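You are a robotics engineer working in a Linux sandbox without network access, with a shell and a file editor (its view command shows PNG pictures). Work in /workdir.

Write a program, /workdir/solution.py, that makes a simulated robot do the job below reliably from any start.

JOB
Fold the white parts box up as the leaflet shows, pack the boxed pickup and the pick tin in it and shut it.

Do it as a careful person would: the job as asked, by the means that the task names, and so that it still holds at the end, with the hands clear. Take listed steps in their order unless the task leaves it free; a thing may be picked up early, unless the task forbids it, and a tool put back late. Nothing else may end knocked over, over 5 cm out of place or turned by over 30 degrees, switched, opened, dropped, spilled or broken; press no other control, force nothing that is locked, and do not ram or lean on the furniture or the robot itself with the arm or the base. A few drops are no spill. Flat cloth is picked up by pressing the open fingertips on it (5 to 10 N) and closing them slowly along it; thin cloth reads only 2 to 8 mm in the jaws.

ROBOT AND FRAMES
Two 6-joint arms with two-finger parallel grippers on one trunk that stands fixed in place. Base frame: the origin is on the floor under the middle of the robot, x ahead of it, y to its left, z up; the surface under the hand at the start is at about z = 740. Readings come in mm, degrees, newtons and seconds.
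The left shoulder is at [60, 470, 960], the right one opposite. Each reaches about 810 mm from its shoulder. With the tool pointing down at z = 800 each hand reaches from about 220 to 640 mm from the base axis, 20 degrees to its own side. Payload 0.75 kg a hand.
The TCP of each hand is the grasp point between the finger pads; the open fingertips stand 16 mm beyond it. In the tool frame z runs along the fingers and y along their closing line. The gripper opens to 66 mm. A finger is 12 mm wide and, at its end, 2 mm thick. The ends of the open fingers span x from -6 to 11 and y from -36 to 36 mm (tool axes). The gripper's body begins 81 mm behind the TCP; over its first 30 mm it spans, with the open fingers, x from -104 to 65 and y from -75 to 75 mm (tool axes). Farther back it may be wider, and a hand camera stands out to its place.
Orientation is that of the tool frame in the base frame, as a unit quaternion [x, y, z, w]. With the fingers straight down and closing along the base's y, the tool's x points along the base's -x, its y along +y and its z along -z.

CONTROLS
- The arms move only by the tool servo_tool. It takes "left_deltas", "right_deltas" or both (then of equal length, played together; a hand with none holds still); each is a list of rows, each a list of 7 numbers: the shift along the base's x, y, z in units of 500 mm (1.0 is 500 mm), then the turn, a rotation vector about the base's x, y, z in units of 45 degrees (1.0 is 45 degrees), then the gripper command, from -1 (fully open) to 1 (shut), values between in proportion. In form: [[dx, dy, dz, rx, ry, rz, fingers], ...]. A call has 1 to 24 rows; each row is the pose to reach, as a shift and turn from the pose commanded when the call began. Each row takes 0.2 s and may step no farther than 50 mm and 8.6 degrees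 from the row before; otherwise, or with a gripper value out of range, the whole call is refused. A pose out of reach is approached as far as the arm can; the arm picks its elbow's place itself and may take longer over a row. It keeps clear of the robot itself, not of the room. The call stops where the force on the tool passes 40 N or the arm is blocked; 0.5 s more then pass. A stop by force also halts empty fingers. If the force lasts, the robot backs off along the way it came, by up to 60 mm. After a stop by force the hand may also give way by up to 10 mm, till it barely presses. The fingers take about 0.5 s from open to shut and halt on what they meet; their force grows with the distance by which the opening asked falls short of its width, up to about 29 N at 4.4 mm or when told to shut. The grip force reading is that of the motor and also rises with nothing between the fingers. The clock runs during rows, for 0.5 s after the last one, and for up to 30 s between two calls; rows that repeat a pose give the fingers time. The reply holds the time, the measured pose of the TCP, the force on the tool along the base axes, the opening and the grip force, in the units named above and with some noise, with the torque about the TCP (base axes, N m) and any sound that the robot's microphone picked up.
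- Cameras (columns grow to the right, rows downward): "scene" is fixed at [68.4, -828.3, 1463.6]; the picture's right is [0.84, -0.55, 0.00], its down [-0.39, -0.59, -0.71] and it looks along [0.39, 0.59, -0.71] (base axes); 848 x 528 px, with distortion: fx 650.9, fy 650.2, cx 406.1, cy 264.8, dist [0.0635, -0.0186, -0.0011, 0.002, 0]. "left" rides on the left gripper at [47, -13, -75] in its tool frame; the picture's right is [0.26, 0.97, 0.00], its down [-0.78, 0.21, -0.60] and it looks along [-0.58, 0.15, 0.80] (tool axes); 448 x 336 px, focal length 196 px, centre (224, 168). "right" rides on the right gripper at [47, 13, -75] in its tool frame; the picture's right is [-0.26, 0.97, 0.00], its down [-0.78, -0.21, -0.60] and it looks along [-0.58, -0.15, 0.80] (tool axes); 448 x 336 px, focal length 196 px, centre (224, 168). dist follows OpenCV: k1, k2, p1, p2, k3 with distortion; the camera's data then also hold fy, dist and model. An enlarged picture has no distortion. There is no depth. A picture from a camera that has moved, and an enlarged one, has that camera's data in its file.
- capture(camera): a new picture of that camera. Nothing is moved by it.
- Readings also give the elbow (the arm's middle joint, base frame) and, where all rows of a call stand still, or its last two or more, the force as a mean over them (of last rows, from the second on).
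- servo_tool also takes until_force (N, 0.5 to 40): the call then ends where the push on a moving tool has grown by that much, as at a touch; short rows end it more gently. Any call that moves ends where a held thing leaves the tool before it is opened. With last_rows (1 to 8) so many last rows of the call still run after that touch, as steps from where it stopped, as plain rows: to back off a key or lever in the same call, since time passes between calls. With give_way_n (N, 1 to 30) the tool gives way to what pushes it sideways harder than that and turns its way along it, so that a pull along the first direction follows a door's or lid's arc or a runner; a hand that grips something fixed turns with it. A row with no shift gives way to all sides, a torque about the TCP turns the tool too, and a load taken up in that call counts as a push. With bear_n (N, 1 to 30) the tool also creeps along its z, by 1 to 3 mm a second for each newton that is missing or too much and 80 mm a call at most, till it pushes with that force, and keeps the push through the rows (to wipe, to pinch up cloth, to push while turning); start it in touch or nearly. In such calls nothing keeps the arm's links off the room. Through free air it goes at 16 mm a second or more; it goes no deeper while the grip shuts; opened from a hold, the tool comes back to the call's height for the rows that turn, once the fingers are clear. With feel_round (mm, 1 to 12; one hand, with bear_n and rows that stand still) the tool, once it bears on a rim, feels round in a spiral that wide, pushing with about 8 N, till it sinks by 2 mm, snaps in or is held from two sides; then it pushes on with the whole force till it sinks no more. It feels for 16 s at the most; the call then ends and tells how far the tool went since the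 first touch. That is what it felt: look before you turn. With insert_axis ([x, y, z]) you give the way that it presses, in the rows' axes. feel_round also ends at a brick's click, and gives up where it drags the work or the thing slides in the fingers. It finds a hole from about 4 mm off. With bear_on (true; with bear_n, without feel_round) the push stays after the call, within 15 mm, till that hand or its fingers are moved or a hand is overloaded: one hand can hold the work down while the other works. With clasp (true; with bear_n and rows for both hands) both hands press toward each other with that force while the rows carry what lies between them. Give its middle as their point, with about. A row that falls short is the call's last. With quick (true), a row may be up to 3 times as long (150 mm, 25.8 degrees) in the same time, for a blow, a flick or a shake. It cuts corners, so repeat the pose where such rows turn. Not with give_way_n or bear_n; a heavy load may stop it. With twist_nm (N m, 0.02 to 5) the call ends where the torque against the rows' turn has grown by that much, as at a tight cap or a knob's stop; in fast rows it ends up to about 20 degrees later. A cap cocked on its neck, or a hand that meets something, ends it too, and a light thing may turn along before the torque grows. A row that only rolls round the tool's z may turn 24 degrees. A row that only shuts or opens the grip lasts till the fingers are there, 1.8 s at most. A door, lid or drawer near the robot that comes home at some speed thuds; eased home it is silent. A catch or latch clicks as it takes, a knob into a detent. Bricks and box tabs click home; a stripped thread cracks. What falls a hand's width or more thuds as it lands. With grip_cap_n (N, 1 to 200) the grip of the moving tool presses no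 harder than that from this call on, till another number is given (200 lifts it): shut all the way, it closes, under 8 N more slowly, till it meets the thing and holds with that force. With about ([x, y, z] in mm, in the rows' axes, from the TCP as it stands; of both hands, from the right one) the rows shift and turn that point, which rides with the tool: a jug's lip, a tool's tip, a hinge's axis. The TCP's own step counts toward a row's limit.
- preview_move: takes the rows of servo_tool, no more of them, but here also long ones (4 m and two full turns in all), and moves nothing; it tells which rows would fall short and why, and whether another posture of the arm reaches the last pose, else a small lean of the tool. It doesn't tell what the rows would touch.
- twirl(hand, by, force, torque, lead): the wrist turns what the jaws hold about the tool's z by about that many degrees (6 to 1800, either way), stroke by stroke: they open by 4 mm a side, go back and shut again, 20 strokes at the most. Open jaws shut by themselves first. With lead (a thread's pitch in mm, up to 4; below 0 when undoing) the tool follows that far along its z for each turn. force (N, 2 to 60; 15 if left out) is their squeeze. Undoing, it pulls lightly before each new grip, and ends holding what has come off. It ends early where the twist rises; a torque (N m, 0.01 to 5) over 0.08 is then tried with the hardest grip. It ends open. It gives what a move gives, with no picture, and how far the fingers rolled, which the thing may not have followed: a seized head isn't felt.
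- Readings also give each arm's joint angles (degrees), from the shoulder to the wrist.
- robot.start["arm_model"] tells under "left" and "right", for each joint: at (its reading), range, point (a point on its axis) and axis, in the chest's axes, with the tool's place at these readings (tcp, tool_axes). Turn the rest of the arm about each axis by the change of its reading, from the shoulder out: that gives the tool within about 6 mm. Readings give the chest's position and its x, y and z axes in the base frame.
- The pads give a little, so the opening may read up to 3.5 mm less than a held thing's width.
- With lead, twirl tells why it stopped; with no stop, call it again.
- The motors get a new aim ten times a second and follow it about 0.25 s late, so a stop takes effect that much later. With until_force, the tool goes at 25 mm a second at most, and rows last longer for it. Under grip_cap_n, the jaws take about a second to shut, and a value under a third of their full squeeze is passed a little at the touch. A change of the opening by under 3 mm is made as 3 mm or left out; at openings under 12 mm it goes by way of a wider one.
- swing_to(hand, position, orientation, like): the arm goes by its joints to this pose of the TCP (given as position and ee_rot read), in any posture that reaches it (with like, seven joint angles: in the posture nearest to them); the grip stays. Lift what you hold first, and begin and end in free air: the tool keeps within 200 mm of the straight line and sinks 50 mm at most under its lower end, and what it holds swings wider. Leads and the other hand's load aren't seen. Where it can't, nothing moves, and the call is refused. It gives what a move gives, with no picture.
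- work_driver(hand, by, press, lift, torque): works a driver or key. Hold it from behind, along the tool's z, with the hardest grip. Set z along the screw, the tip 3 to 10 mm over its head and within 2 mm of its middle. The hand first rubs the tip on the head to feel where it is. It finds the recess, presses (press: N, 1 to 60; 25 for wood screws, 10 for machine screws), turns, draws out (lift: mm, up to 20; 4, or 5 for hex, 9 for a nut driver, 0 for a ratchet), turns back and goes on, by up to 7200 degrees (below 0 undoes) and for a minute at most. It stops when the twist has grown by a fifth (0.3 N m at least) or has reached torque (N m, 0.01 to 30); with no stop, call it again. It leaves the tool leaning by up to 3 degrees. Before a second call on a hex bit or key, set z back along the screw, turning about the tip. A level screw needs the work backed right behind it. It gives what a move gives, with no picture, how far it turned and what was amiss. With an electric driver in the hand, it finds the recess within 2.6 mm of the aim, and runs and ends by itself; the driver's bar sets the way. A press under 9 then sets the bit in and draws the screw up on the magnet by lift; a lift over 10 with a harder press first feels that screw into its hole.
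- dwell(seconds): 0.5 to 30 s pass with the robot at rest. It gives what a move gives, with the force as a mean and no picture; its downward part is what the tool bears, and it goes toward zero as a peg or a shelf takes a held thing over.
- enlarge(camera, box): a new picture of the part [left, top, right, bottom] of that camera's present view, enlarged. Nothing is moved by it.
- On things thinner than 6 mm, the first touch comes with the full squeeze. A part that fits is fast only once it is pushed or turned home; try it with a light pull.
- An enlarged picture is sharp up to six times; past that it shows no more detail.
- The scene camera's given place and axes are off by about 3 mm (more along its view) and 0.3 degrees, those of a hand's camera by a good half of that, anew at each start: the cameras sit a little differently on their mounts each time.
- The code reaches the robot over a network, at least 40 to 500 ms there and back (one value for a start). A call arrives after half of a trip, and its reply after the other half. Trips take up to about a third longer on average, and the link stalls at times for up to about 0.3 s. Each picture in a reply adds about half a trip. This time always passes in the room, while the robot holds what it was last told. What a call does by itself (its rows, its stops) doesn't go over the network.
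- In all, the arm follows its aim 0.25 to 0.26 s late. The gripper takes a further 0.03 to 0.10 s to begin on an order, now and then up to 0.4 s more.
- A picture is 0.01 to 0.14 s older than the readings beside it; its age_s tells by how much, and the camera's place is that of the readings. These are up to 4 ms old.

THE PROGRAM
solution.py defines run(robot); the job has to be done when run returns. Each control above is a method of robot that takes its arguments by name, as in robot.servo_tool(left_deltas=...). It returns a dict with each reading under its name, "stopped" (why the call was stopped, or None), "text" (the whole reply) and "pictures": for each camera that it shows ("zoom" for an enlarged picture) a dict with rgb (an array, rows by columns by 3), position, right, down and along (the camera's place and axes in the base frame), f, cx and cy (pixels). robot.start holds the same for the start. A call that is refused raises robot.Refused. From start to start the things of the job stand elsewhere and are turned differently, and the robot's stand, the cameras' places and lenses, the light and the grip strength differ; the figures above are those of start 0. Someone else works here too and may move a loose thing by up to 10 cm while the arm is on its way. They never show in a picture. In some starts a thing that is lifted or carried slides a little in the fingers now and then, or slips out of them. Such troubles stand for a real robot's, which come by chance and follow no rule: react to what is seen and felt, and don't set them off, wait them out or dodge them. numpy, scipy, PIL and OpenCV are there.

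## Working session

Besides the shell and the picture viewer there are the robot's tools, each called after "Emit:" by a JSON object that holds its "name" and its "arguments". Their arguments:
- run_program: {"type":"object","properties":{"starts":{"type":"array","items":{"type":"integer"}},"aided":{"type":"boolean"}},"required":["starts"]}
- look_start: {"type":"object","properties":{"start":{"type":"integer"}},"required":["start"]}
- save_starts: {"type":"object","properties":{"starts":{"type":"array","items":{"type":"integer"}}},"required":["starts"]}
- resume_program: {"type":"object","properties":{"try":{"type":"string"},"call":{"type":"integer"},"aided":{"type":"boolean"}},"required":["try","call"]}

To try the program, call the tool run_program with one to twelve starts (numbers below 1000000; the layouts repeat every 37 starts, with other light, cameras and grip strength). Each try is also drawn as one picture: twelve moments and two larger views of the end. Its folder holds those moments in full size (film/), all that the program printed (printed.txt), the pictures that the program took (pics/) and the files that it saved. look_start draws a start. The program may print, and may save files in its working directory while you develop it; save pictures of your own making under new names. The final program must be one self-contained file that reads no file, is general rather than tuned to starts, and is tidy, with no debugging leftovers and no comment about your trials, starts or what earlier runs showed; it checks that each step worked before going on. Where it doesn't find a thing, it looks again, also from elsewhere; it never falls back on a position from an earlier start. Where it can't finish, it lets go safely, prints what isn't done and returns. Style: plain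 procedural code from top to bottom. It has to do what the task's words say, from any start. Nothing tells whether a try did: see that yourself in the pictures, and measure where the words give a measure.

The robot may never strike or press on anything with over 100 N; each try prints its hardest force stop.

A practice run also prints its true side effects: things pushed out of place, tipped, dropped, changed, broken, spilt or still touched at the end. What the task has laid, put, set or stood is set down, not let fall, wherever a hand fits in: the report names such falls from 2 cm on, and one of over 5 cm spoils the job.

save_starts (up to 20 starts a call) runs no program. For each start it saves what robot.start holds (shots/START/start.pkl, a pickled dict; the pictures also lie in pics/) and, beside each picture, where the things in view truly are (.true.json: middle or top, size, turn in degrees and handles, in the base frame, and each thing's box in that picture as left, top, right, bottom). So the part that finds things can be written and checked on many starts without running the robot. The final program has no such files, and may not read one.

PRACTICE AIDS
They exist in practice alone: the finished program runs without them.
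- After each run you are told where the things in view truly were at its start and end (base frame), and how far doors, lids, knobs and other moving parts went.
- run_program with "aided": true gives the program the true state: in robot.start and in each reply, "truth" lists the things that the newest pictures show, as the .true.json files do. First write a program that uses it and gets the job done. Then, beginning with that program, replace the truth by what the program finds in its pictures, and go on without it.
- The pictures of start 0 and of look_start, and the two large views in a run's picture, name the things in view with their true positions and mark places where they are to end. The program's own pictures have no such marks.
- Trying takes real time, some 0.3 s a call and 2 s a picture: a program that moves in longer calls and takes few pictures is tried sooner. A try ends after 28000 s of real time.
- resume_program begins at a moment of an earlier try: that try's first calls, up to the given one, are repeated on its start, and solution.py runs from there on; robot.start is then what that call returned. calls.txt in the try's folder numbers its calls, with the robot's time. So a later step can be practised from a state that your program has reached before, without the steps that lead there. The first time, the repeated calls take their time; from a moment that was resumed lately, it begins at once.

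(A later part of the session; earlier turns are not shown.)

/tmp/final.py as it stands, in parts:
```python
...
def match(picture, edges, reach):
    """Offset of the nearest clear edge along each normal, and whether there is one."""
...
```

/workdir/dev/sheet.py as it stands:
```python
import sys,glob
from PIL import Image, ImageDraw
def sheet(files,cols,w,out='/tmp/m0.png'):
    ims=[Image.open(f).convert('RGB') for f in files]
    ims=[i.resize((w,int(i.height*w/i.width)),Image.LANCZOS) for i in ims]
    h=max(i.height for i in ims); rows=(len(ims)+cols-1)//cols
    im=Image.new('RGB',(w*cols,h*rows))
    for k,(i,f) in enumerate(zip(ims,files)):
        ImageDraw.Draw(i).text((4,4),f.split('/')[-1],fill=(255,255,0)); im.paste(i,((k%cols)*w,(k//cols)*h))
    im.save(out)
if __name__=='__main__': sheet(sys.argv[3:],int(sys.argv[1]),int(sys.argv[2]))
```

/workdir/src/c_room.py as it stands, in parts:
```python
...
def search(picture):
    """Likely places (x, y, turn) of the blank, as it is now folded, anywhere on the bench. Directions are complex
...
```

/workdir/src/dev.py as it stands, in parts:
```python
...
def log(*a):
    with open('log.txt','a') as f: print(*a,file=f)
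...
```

View /tmp/m0.png

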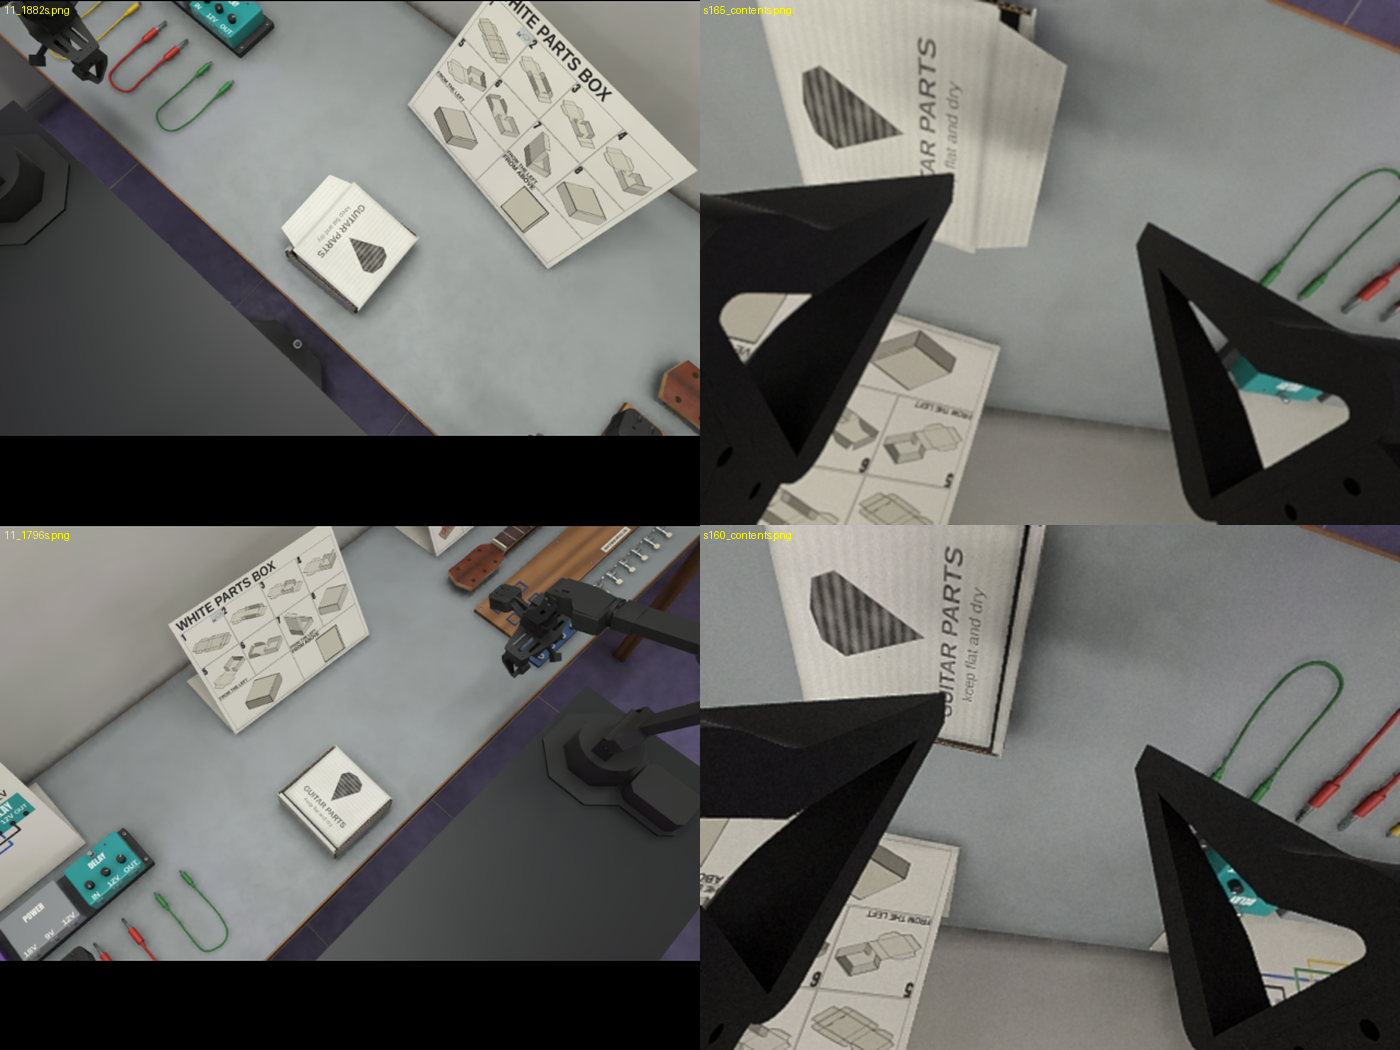

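```bash
cd /workdir
python3 - <<'EOF'
import re,glob,collections
st=collections.defaultdict(list)
for f in sorted(glob.glob('runs/06[25]_*/log.txt')):
    L=open(f).read().split('\n'); s=f.split('start')[1].split('/')[0]
    for i,l in enumerate(L):
        m=re.match(r'bite (\w+ ?\w*) (-?\d+) [lr] ',l)
        if m and int(m.group(2))<4:
            rolls=[x for x in L[i+1:i+9] if x.startswith('   roll')][:4]
            ws=[float(re.search(r'w=([\d.]+)',x).group(1)) for x in rolls]
            ok=ws[-1]>35
            st[m.group(1)].append((s,ok))
for k,v in st.items(): print(k,sum(o for _,o in v),len(v),[s for s,o in v if not o])
EOF
for f in runs/06[25]_*/log.txt; do echo -n "$(echo $f | grep -o 'start[0-9]*') "; awk '/CHECKPOINT raised/{f=1} f' $f | grep "^    . l" | head -6 | sed 's/.*miss=\[\([^]]*\)\] F=\[\([^]]*\)\].*/\1 F\2;/' | tr -s ' ' | tr '\n' ' '; echo; done
```

```text
far side 7 44 ['111', '42', '42', '45', '47', '50', '55', '55', '55', '56', '75', '75', '75', '83', '86', '88', '91', '113', '114', '115', '115', '115', '115', '115', '117', '118', '120', '122', '123', '123', '123', '125', '126', '126', '127', '127', '129']
near side 20 28 ['55', '91', '91', '113', '114', '115', '126', '127']
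top 24 25 ['123']
far wing 17 32 ['45', '47', '86', '88', '91', '114', '115', '115', '115', '120', '122', '123', '123', '125', '127']
near wing 18 23 ['55', '56', '120', '123', '127']
flap 23 24 ['123']
start111  0.9 0.6 -1.4 F-3 3 1; -0.3 -0. -3.9 F-3 4 2; -0.4 0.3 -2.8 F-4 5 2;  3.1 1.1 -1.4 F-4 6 2;  0.6 -0.9 0.5 F1 1 2;  0.4 -1.2 -0.8 F1 4 3; 
start42  0.2 0. -1.2 F-2 3 0; -2.9 -1.5 -1.8 F-4 4 2; -2.7 -1.5 -0.6 F-4 7 1;  0.2 -1.1 -0. F-3 5 1; -1.6 -4.7 2.9 F1 1 3; -1.5 -4.6 2.7 F1 1 3; 
start45 -1.2 0.5 0.7 F-4 3 0; -2.4 -0.5 -2.2 F-3 4 1; -2.1 0.3 -1.1 F-3 6 2;  0.6 2. -1.2 F-3 6 2; -0.4 -0.3 -0.2 F0 3 2; -0.3 -0.8 1.7 F2 1 2; 
start47 -0.6 -0.7 -0.1 F-3 2 0; -1. -0.4 -1.6 F-3 4 2; -0.7 -0.9 -1.3 F-4 6 2;  1.5 -0.6 -0.5 F-4 7 1;  0.2 -2.8 1.9 F0 1 3;  0.3 -2.1 1.9 F2 2 3; 
start50  1.3 0.3 -2.3 F-4 2 1; -0.6 -0.2 -3.9 F-4 4 3; -0.2 0. -2.3 F-4 5 2;  3.6 2.2 -1.2 F-3 6 2;  2.7 -1.7 -0.4 F0 2 2;  3.2 -2.1 1. F1 2 4; 
start55  0.7 1.3 -0.1 F-4 3 0; -0.8 1.9 -1.4 F-3 4 3; -0.6 1.8 -0.2 F-3 5 1; 3.9 2.9 1.3 F-2 7 2; -0.1 -1. 1.3 F2 2 3; -0. -2.2 2.5 F0 1 3; 
start56 -0.3 -0.1 -1.7 F-3 3 0; -0.4 -0.4 -2.3 F-4 5 3;  1.1 -0.2 -1.9 F-5 6 3;  4.6 1.3 -1.4 F-3 9 2;  2.2 -2.2 2.3 F1 0 4;  1.9 -2.6 2.4 F2 2 4; 
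start75 -0.6 0.6 -2.2 F-3 3 0; -0.6 -0.2 -2.1 F-3 5 2; -0.4 -0.3 -1.4 F-4 6 3;  3.4 0.9 -0.3 F-3 6 2;  1.4 -1.2 2. F2 2 3;  1.4 -1.7 2.6 F1 2 3; 
start83 -0.5 1.2 0.4 F-3 3 0; -0.8 -0.5 -0.2 F-3 4 2; -0.6 -0.9 1.7 F-4 5 2; 2.8 0.5 1.5 F-3 5 3;  0.7 -2.5 3.6 F1 3 3;  0.5 -1.9 3.6 F1 3 3; 
start86 -0.5 0.5 -2.1 F-3 2 0; -2.5 -0.5 -1.9 F-5 4 2; -1.9 -1.5 -1.6 F-5 5 1; 1.3 0.8 0.2 F-4 5 2;  0.2 -1.8 0.5 F1 0 3; -0. -1.6 2.4 F1 1 3; 
start88 
start91 -1.3 -1.9 1.3 F-4 3 1; -1.1 -0.7 -0.4 F-4 5 2; -1. 0.1 0.7 F-4 6 2; 3.3 2.4 2.6 F-3 6 2;  0.5 -0.4 2.9 F1 3 2; -0.8 -2.4 4.1 F1 0 2; 
start113 -0.7 1.2 -2.6 F-3 3 0; -1. -0. -5.6 F-3 4 1; -1.1 -0.2 -4. F-3 6 2;  0.4 -0.5 -1.8 F-4 6 2; -1.7 -3.2 0.4 F2 1 4; -1.5 -3.7 -0.8 F0 1 3; 
start114  1.1 -0.7 -0.8 F-4 2 1; -0.4 -0.2 -2.3 F-4 4 1;  0.3 -0. -1.7 F-4 6 2;  3.4 0.4 -0.7 F-4 5 1;  2.1 -1.6 1.1 F2 2 3;  2.1 -1.3 0.2 F0 2 2; 
start115  0.2 -0.2 -0.9 F-3 3 0; -0.4 -1.3 -2.1 F-4 4 2; -0.1 -0.3 -0.7 F-4 6 3; 3.5 1.1 0.8 F-2 6 2; -0.2 -1.1 0.8 F1 2 3; -0. -1. -0.4 F1 3 2; 
start117 -0. -0.8 0.2 F-4 4 0; -2.1 -1.3 -0.6 F-4 5 2; -1. -2.3 0.6 F-3 6 2;  2.4 -0. 1.1 F-4 7 2;  0.9 -4.5 3.4 F2 2 3;  1.2 -4.8 3.4 F0 2 3; 
start118  1.3 0.2 -1.4 F-4 3 1; -0.9 -0.3 -1.6 F-4 4 2; -0.8 -0.9 -0.8 F-3 5 1; 4. 0.4 0.9 F-4 7 2;  2.6 -0.5 -0.1 F2 0 3;  2.6 -0.8 1.7 F2 2 3; 
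start120 -0.1 0.2 -1.9 F-1 2 0; -0.9 -0. -2.3 F-3 3 2; -0.8 -0.8 -1.9 F-5 4 2;  2.2 0.6 -1.9 F-4 6 2; -1.3 -3. -0.6 F-1 3 3; -1.3 -2.4 -1. F0 2 3; 
start122  0.2 -0.3 -0.3 F-3 3 0; -1. -0.3 -0.9 F-3 4 2; -1. -1.1 -0.4 F-5 6 2;  2.9 0.5 -0.3 F-3 5 1;  1.8 -1.7 2.5 F1 2 3;  1.6 -1.6 1.8 F0 2 4; 
start123 -1.8 -1. -1.1 F-3 4 0; -1.1 0.6 -1.4 F-3 6 3; 4.5 3.2 0.7 F-3 9 5; 10.5 6.1 2.8 F-2 11 4; 12.1 4.8 4.7 F1 7 7; 12.7 5.2 3.9 F1 8 6; 
start125  1.5 -0.4 -0.4 F-3 4 0; -0.7 -1.3 -0.5 F-3 3 2; -0.3 -1.9 -0.9 F-5 6 2;  3.9 -0.8 0.8 F-1 5 2;  1. -3.9 2.1 F1 2 3;  1. -3.3 2.3 F0 3 3; 
start126  0.5 0.7 -0.8 F-3 4 1; -0.4 -1.3 -1. F-4 4 2; -0.3 0.1 0.4 F-4 5 2; 2. 0.7 0.5 F-3 7 2; -1. -1.9 1.3 F0 2 4; -0.6 -2.1 0.7 F1 1 4; 
start127 -0.1 0.3 -0.1 F-2 2 0; -1.4 0.3 1.6 F-2 3 2; -1. 0.6 0.6 F-4 5 2; 2.1 2.6 2.2 F-3 7 2;  0.1 -0.5 -0.8 F0 2 2; -0.1 -0.7 0.4 F0 2 2; 
start129 -1.1 -0.6 -0.4 F-5 4 1; -2.5 -0.1 -1.7 F-5 5 2; -1.6 -2. -0.2 F-4 6 2; 2.4 0.3 0.6 F-2 7 2;  1.1 -3.1 2.6 F1 1 4;  1.2 -2.9 2.9 F1 3 2; 
```

```bash
cd /workdir; cat dev/replay.py; for f in runs/06[25]_*/log.txt; do echo -n "$(echo $f | grep -o 'start[0-9]*') "; awk '/CHECKPOINT raised/{f=1} f' $f | grep "^  look" | sed 's/T=[^ ]* //; s/I=[^ ]* //; s/Eb.=[^ ]* //; s/box=.*off/off/; s/ BAD//' | tr -s ' ' | tr '\n' ' '; echo; done
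```

```text
# usage: replay.py RUN first last [draw]
import sys,os,glob,time
src=open('/workdir/solution.py').read(); exec(src)
def log(*a): print(*a)
run_dir=glob.glob(f'/workdir/runs/{sys.argv[1]}*')[0]
nums=[int(a) for a in sys.argv[2].split(',')] if ',' in sys.argv[2] else range(int(sys.argv[2]),int(sys.argv[3])+1)
ims=[]
for n in nums:
    f=f'{run_dir}/p{n:03d}.pkl'
    if not os.path.exists(f): continue
    pics,moved,unsure,m,c,mount,T,seen,js=pickle.load(open(f,'rb'))
    MEAN[:]=m; COVARIANCE[:]=c; NOW['mount']=mount; DEV.update(truth=T,seen=set(seen),offline=True,n=n,ims=[])
    joints=lambda h: js[h][:6]; opening=lambda h: js[h][6] if len(js[h])>6 else 66.
    pics=[prepare(p,p['camera']) for p in pics]
    t=time.time(); look(pics,moved,unsure)
    if 'draw' in sys.argv: ims+=[overlay(*e) for e in DEV['ims'][-len(pics):]]
for i,im in enumerate(ims): Image.fromarray(im).save(f'/tmp/o{i}.png')
if ims: os.system(f"cd /workdir; python3 dev/sheet.py {min(2,len(ims))} {800 if len(ims)>1 else 1000} "+' '.join(f'/tmp/o{i}.png' for i in range(len(ims))))
start111  look143 s232/261 l52/55 off=[-2.6 -0. 0. ]  look144 s138/150 l16/18 s227/259 l19/31 L=72~1(71) P=85~1(104) off=[-2.3 -0.4 0.2] 
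start42  look155 s214/220 l55/73 off=[-1.8 6. 0.5]  look156 s86/89 l16/19 s184/207 l18/45 L=70~1(69) P=87~1(109) off=[-1.8 5.2 0.4] 
start45  look159 s175/202 l46/48 off=[2.8 2.9 0.5]  look160 s84/92 l18/18 s165/204 l27/43 L=69~1(70) P=89~1(102) off=[2.9 3.9 0.6] 
start47  look148 s220/231 l68/68 off=[3. 3.8 0.5]  look149 s111/119 l16/21 s181/199 l23/53 L=69~1(69) P=90~1(106) off=[2.1 3.9 0.5] 
start50  look146 s161/168 l38/57 off=[-4.2 2. 0.2]  look147 s63/70 l19/20 s130/148 l23/51 L=72~1(72) P=84~1(105) off=[-4.5 1.3 0.8] 
start55  look161 s196/221 l69/75 off=[-0.2 2.5 -0.2]  look162 s134/166 l18/21 s185/225 l46/51 L=71~0(71) P=109~1(107) off=[-0.1 2.6 0.7] 
start56  look154 s191/214 l54/59 off=[0.8 3.7 0.7]  look155 s99/103 l18/21 s179/215 l20/50 L=68~1(70) P=88~1(113) off=[0.7 4.4 0.6] 
start75  look169 s164/201 l35/54 off=[-8.5 -1.5 0.1]  look170 s98/131 l20/21 s151/206 l35/54 L=75~0(68) P=83~1(112) off=[-7.4 -1. 0.2] 
start83  look162 s237/280 l67/77 off=[8.4 2.3 0.7]  look163 s147/160 l18/20 s220/249 l41/47 L=69~0(68) P=113~1(111) off=[9.1 3.1 0.5] 
start86  look141 s148/153 l66/76 off=[ 2.9 -3.6 -0.2]  look142 s75/108 l18/21 s199/238 l39/44 L=69~1(69) P=106~0(106) off=[ 3. -3.8 -0.3] 
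start88 
start91  look165 s158/173 l62/67 off=[ 0.4 0.4 -0. ]  look166 s68/79 l21/24 s127/152 l24/50 L=67~2(69) P=87~2(104) off=[ 0.5 0.4 -0. ] 
start113  look167 s263/304 l51/63 off=[ 3.1 3.4 -0.1]  look168 s107/117 l19/21 s186/201 l38/42 L=71~1(72) P=107~1(107) off=[ 3.7 3.8 -0.2] 
start114  look155 s134/147 l35/50 off=[ 3.5 3.8 -0.2]  look156 s57/84 l14/17 s122/173 l47/71 L=77~1(70) P=91~0(111) off=[6.9 4.2 0.2] 
start115  look181 s216/259 l60/64 off=[-2.7 -0.3 -0.1]  look182 s147/168 l19/21 s235/260 l31/39 L=70~0(70) P=108~1(107) off=[-3. -0.9 -0.5] 
start117  look143 s137/151 l60/68 off=[ 0.8 -3.7 -0.6]  look144 s67/82 l21/22 s120/172 l25/49 L=69~1(70) P=95~1(113) off=[ 0.9 -3.9 -0.5] 
start118  look141 s188/205 l15/53 off=[-1.7 2.1 0.8]  look142 s70/75 l17/19 s189/205 l41/44 L=70~1(70) P=106~0(105) off=[-2. 1.6 0.8] 
start120  look158 s222/232 l53/55 off=[ 9.1 2.1 -0.3]  look159 s68/72 l17/20 s184/201 l36/39 L=71~1(71) P=110~1(109) off=[ 8.6 3. -0.3] 
start122  look137 s193/204 l42/51 off=[-0.2 2. 1. ]  look138 s72/79 l15/21 s171/206 l23/41 L=70~1(69) P=94~1(109) off=[-0.2 2.8 1.1] 
start123  look163 s132/190 l10/49 L=55~1(51) off=[ 5.3 -9.3 -2.1]  look164 s51/77 l0/22 s77/183 l16/48 L=68~5(76) P=90~5(70) off=[-8. 2.4 0.8] 
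start125  look155 s172/183 l52/67 off=[-1. -3.1 -0.9]  look156 s68/78 l18/20 s190/207 l28/44 L=70~1(70) P=105~0(105) off=[-1.3 -2.7 -1.1] 
start126  look158 s211/248 l30/54 off=[ 1.3 -0.8 -0.5]  look159 s145/152 l16/18 s248/267 l31/40 L=69~0(68) P=111~0(112) off=[ 1.4 -0.1 -0.4] 
start127  look167 s216/264 l38/58 off=[5.1 4.1 0.1]  look168 s139/161 l19/20 s229/288 l23/34 L=71~1(70) P=79~1(108) off=[4.8 4.9 0.1] 
start129  look139 s231/245 l51/54 off=[-0.2 2.4 -0. ]  look140 s131/145 l19/21 s205/232 l35/38 L=69~1(68) P=108~1(109) off=[0.3 2.9 0.7] 
```

```bash
cd /workdir; python3 - <<'EOF'
import re,glob,collections
st=collections.defaultdict(list)
S={'far side':'Sf','near side':'Sn','far wing':'Wf','near wing':'Wn','flap':'P','top':'I'}
for f in sorted(glob.glob('runs/06[25]_*/log.txt')):
    L=open(f).read().split('\n'); s=f.split('start')[1].split('/')[0]
    for i,l in enumerate(L):
        m=re.match(r'bite (\w+ ?\w*) (-?\d+) [lr] ',l)
        if m and int(m.group(2))<4:
            lk=next(x for x in L[i+1:] if x.startswith('  look'))
            r=re.search(r' '+S[m.group(1)]+r'=[^(]*\((-?\d+)\)',lk)
            st[m.group(1)].append(f"{s}:{r.group(1) if r else '?'}")
for k,v in st.items(): print(k,' '.join(v))
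EOF
grep -B3 -A6 "bite far side -\?[01] " runs/065_start122/log.txt runs/065_start123/log.txt -h | cut -c1-150 | head -48
```

```text
far side 111:12 42:0 42:7 45:2 45:18 47:8 50:10 55:0 55:0 55:5 56:5 75:0 75:0 75:5 83:3 83:17 86:11 88:7 91:3 91:19 113:7 114:4 115:0 115:0 115:0 115:0 115:3 115:17 117:8 118:6 120:3 120:18 122:8 123:0 123:2 123:12 125:5 126:0 126:5 127:0 127:2 127:19 129:3 129:18
near side 111:21 42:19 45:20 47:20 50:21 55:3 56:18 75:17 83:18 86:22 88:20 91:0 91:2 91:18 113:0 113:17 114:13 115:4 117:20 118:20 120:17 122:21 123:17 125:18 126:7 127:3 127:18 129:17
top 111:13 42:10 45:14 47:16 50:11 55:12 56:11 75:11 83:13 86:16 88:11 91:8 91:19 113:13 114:8 115:10 117:15 118:13 120:10 122:15 123:8 125:14 126:11 127:12 129:13
far wing 111:18 42:17 45:13 47:12 50:18 55:17 56:18 75:17 83:17 86:12 88:12 91:3 91:18 113:17 114:12 115:2 115:3 115:5 115:22 117:18 118:17 120:6 120:22 122:11 123:0 123:3 123:18 125:6 125:18 126:18 127:8 129:18
near wing 111:22 42:21 45:21 47:21 50:24 55:14 56:17 75:22 83:23 86:22 88:22 91:20 114:23 115:18 117:24 118:23 120:10 122:24 123:13 125:20 126:18 127:10 129:18
flap 111:20 42:20 45:22 47:22 50:18 55:17 56:22 75:18 83:14 86:21 88:22 91:22 113:22 114:21 115:17 117:22 118:21 120:21 122:23 123:4 125:18 126:22 127:20 129:21
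  look33 s503/503  box=[398.  -93.4   2.7] off=[-1.   1.6  0.7]
  choose right margin 9 (1, 0)
  look34 r124/124  box=[398.9 -93.8   2.8] off=[-0.1  1.2  0.8]
bite far side 0 r #97 tip=[ 79.4 -16.4   4.2] miss=[ 0.9 -1.4  1.2] F=[-4 -2 23] w=66.0/0.0 | 
  gripped 59.0 expected 59.7
   roll r #99 tip=[ 79.8 -16.    4.4] miss=[ 1.  -1.   1.3] F=[ 4  2 17] w=58.2/9.5 | Sf=17
   roll r #100 tip=[ 79.5 -16.3   4.5] miss=[ 0.7 -1.3  1.4] F=[ 6  4 14] w=57.5/8.4 | Sf=25
   roll r #101 tip=[ 81.1 -16.4   4.8] miss=[-4.7 -1.4 -2. ] F=[ 1  0 16] w=41.1/0.1 | Sf=8
   roll r #102 tip=[ 88.8 -18.6   5.6] miss=[-10.3  -3.6 -16. ] F=[1 1 3] w=0.0/0.1 | box=406,-94,2 t0
done inset 8 r #102 tip=[ 88.8 -18.6   5.6] miss=[-10.3  -3.6 -16. ] F=[1 1 3] w=0.0/0.1 | 
--
  look31 s462/462  box=[395.  -95.    2.6] off=[ 2.  -4.  -0.4]
  choose right margin 11 (1, 0)
  look32 r126/126  box=[395.9 -95.7   2.7] off=[ 2.9 -4.7 -0.3]
bite far side -0 r #98 tip=[ 78.1 -14.5   2.3] miss=[-0.4  0.5 -0.7] F=[-1  0 18] w=65.9/0.0 | 
  gripped 60.2 expected 59.7
   roll r #100 tip=[ 80.6 -13.6   3.1] miss=[-7.7  1.4 -2.1] F=[-2  0  8] w=38.7/0.0 | box=396,-90,3 t0
   roll r #101 tip=[ 87.8 -13.1   3.3] miss=[-11.8   1.9  -7.3] F=[0 2 9] w=13.4/0.0 | box=402,-89,2 t0
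   roll r #102 tip=[ 92.7 -14.1   3.2] miss=[-11.4   0.9 -12.9] F=[3 4 5] w=0.0/15.2 | box=407,-88,2 t0
   roll r #103 tip=[ 88.7 -17.8   4.1] miss=[-10.4  -2.8 -17.4] F=[2 2 2] w=0.0/15.3 | box=404,-92,1 t0
done inset 8 r #103 tip=[ 88.7 -17.8   4.1] miss=[-10.4  -2.8 -17.4] F=[2 2 2] w=0.0/15.3 | 
--
  choose right margin 9 (1, 0)
  look34 r126/126  box=[402.4 -97.9   1.4] off=[ 2.4 -5.9 -0.6]
   glide miss 6.1
bite far side 0 r #112 tip=[ 78.9 -15.6   2. ] miss=[ 0.4 -0.6 -1. ] F=[ 3  2 18] w=65.9/0.0 | box=400,-92,2 t0
  gripped 59.7 expected 59.7
   roll r #114 tip=[ 79.  -15.2   2.8] miss=[ 0.5 -0.2 -0.2] F=[ 6  3 13] w=58.9/10.3 | Sf=17
   roll r #115 tip=[ 82. -15.   3.] miss=[-6.1 -0.  -3.5] F=[ 0  1 16] w=37.8/0.0 | Sf=2 box=403,-92,1 t0
   roll r #116 tip=[ 88.4 -15.2   3.3] miss=[-10.8  -0.2 -10.3] F=[0 2 8] w=10.9/0.0 | box=409,-91,1 t0
   roll r #117 tip=[ 90.2 -18.1   3.7] miss=[ -8.9  -3.1 -17.9] F=[3 4 2] w=0.0/9.0 | box=409,-93,1 t0
done inset 8 r #117 tip=[ 90.2 -18.1   3.7] miss=[ -8.9  -3.1 -17.9] F=[3 4 2] w=0.0/9.0 | 
```

```bash
cd /workdir; ls -la bak; grep -rn "rolling\[" bak/*/f_fold.py bak/*/*fold*.py 2>/dev/null | cut -c1-220 | sort -u | head -20; ls runs | head -80 | tr '\n' ' '; ls runs/065_start115 | head -5;  sed -n '58,66p' runs/065_start115/calls.txt; sed -n '95,103p' runs/065_start122/calls.txt
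```

```text
total 44
drwxr-xr-x 11 agent agent 4096 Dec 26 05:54 .
drwxr-xr-x  9 agent agent 4096 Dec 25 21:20 ..
drwxr-xr-x  2 agent agent 4096 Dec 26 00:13 src_0030
drwxr-xr-x  2 agent agent 4096 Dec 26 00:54 src_0100
drwxr-xr-x  2 agent agent 4096 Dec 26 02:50 src_0300
drwxr-xr-x  2 agent agent 4096 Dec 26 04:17 src_0420
drwxr-xr-x  2 agent agent 4096 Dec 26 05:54 src_0555
drwxr-xr-x  2 agent agent 4096 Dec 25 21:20 src_2120
drwxr-xr-x  2 agent agent 4096 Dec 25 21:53 src_2200
drwxr-xr-x  2 agent agent 4096 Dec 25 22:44 src_2255
drwxr-xr-x  2 agent agent 4096 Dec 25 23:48 src_2350
bak/src_0030/f_fold.py:104:        for part in (rolling[:6], rolling[6:9], rolling[9:12], rolling[12:]) if fold < 12 else [rolling[1::2]]:
bak/src_0030/f_fold.py:107:    elif play(steps([(0, inset + reach)] + rolling[1::2], 2), grip_cap_n=10):
bak/src_0030/f_fold.py:96:    closing = [(most, gap) for gap in np.linspace(rolling[-1][1], span(most, overfold), 9)[1:]] if fold > 32 else []
bak/src_0030/f_fold.py:97:    option = choose(hand, SIDEWAYS, lambda option: [pose(option, *stage) for stage in [(0, gap)] + rolling[5::4] + closing[-1:]])
bak/src_0100/f_fold.py:104:        for part in (rolling[:6], rolling[6:9], rolling[9:12], rolling[12:]) if fold < 12 else [rolling[1::2]]:
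bak/src_0100/f_fold.py:107:    elif play(steps([(0, inset + reach)] + rolling[1::2], 2), grip_cap_n=10):
bak/src_0100/f_fold.py:96:    closing = [(most, gap) for gap in np.linspace(rolling[-1][1], span(most, overfold), 9)[1:]] if fold > 32 else []
bak/src_0100/f_fold.py:97:    option = choose(hand, SIDEWAYS, lambda option: [pose(option, *stage) for stage in [(0, gap)] + rolling[5::4] + closing[-1:]])
bak/src_0300/f_fold.py:104:        for part in (rolling[:6], rolling[6:9], rolling[9:12], rolling[12:]) if fold < 12 else [rolling[1::2]]:
bak/src_0300/f_fold.py:107:    elif play(steps([(0, inset + reach)] + rolling[1::2], 2), grip_cap_n=10):
bak/src_0300/f_fold.py:96:    closing = [(most, gap) for gap in np.linspace(rolling[-1][1], span(most, overfold), 9)[1:]] if fold > 32 else []
bak/src_0300/f_fold.py:97:    option = choose(hand, SIDEWAYS, lambda option: [pose(option, *stage) for stage in [(0, gap)] + rolling[5::4] + closing[-1:]])
bak/src_0420/f_fold.py:102:    closing = [(most, gap) for gap in np.linspace(rolling[-1][1], span(most, overfold), 9)[1:]] if fold > 32 else []
bak/src_0420/f_fold.py:103:    option = choose(hand, SIDEWAYS, lambda option: [pose(option, *stage) for stage in [(0, gap)] + rolling[5::4] + closing[-1:]])
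bak/src_0420/f_fold.py:110:        for part in (rolling[:6], rolling[6:9], rolling[9:12], rolling[12:]) if fold < 12 else [rolling[1::2]]:
bak/src_0420/f_fold.py:113:    elif play(steps([(0, inset + reach)] + rolling[1::2], 2), grip_cap_n=10):
bak/src_0555/f_fold.py:108:    closing = [(most, gap) for gap in np.linspace(rolling[-1][1], span(most, overfold), 9)[1:]] if fold > 32 else []
bak/src_0555/f_fold.py:109:    option = choose(hand, SIDEWAYS, lambda option: [pose(option, *stage) for stage in [(0, gap)] + rolling[5::4] + closing[-1:]],
bak/src_0555/f_fold.py:117:        for part in (rolling[:6], rolling[6:9], rolling[9:12], rolling[12:]) if fold < 12 else [rolling[1::2]]:
bak/src_0555/f_fold.py:120:    elif play(steps([(0, inset + reach)] + rolling[1::2], 2), grip_cap_n=10):
002_start4 003_start3 004_start15 005_start12 006_start12 007_start1 008_start12 009_start12 010_start4 011_start12 011_start4 012_start12 013_start12 014_start12 015_start12 016_start12 017_start12 018_start12 019_start12 020_start12 021_start12 022_start12 023_start12 024_start12 025_start12 026_start12 027_start12 028_start12 029_start12 030_start12 031_start12 032_start12 033_start12 034_start12 035_start12 036_start12 037_start4 038_start4 039_start4 040_start4 041_start4 042_start4 043_start4 044_start4 045_start4 046_start4 047_start4 048_start0 048_start1 048_start3 048_start6 049_start6 050_start0 050_start1 050_start12 050_start17 050_start3 050_start6 050_start8 050_start9 051_start9 052_start0 052_start10 052_start12 052_start14 052_start2 052_start6 052_start8 052_start9 053_start12 054_start0 055_start0 056_start1 056_start16 056_start17 056_start18 056_start19 056_start3 056_start37 056_start39 calls.txt
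cp_broken_554.pkl
cp_close_front_603.pkl
cp_curled_523.pkl
cp_get_ready_38.pkl
58 126.0 s servo_tool
59 127.5 s servo_tool
60 129.1 s servo_tool
61 134.9 s servo_tool
62 137.3 s servo_tool
63 138.8 s servo_tool
64 140.3 s servo_tool
65 142.3 s servo_tool
66 146.5 s servo_tool
95 213.4 s servo_tool
96 215.0 s servo_tool
97 216.9 s servo_tool
98 222.9 s servo_tool
99 225.5 s servo_tool
100 227.6 s servo_tool
101 229.3 s servo_tool
102 231.4 s servo_tool
103 235.8 s servo_tool
```

```bash
cd /workdir; ls; wc -l src/*.py
```

```text
bak
dev
pics
runs
shots
solution.py
src
start0
   164 src/a_base.py
   301 src/b_see.py
   183 src/c_room.py
   190 src/d_move.py
   105 src/dev.py
   297 src/e_plan.py
   352 src/f_fold.py
   216 src/g_pack.py
   155 src/h_lid.py
   153 src/i_run.py
     4 src/t_exp.py
  2120 total
```

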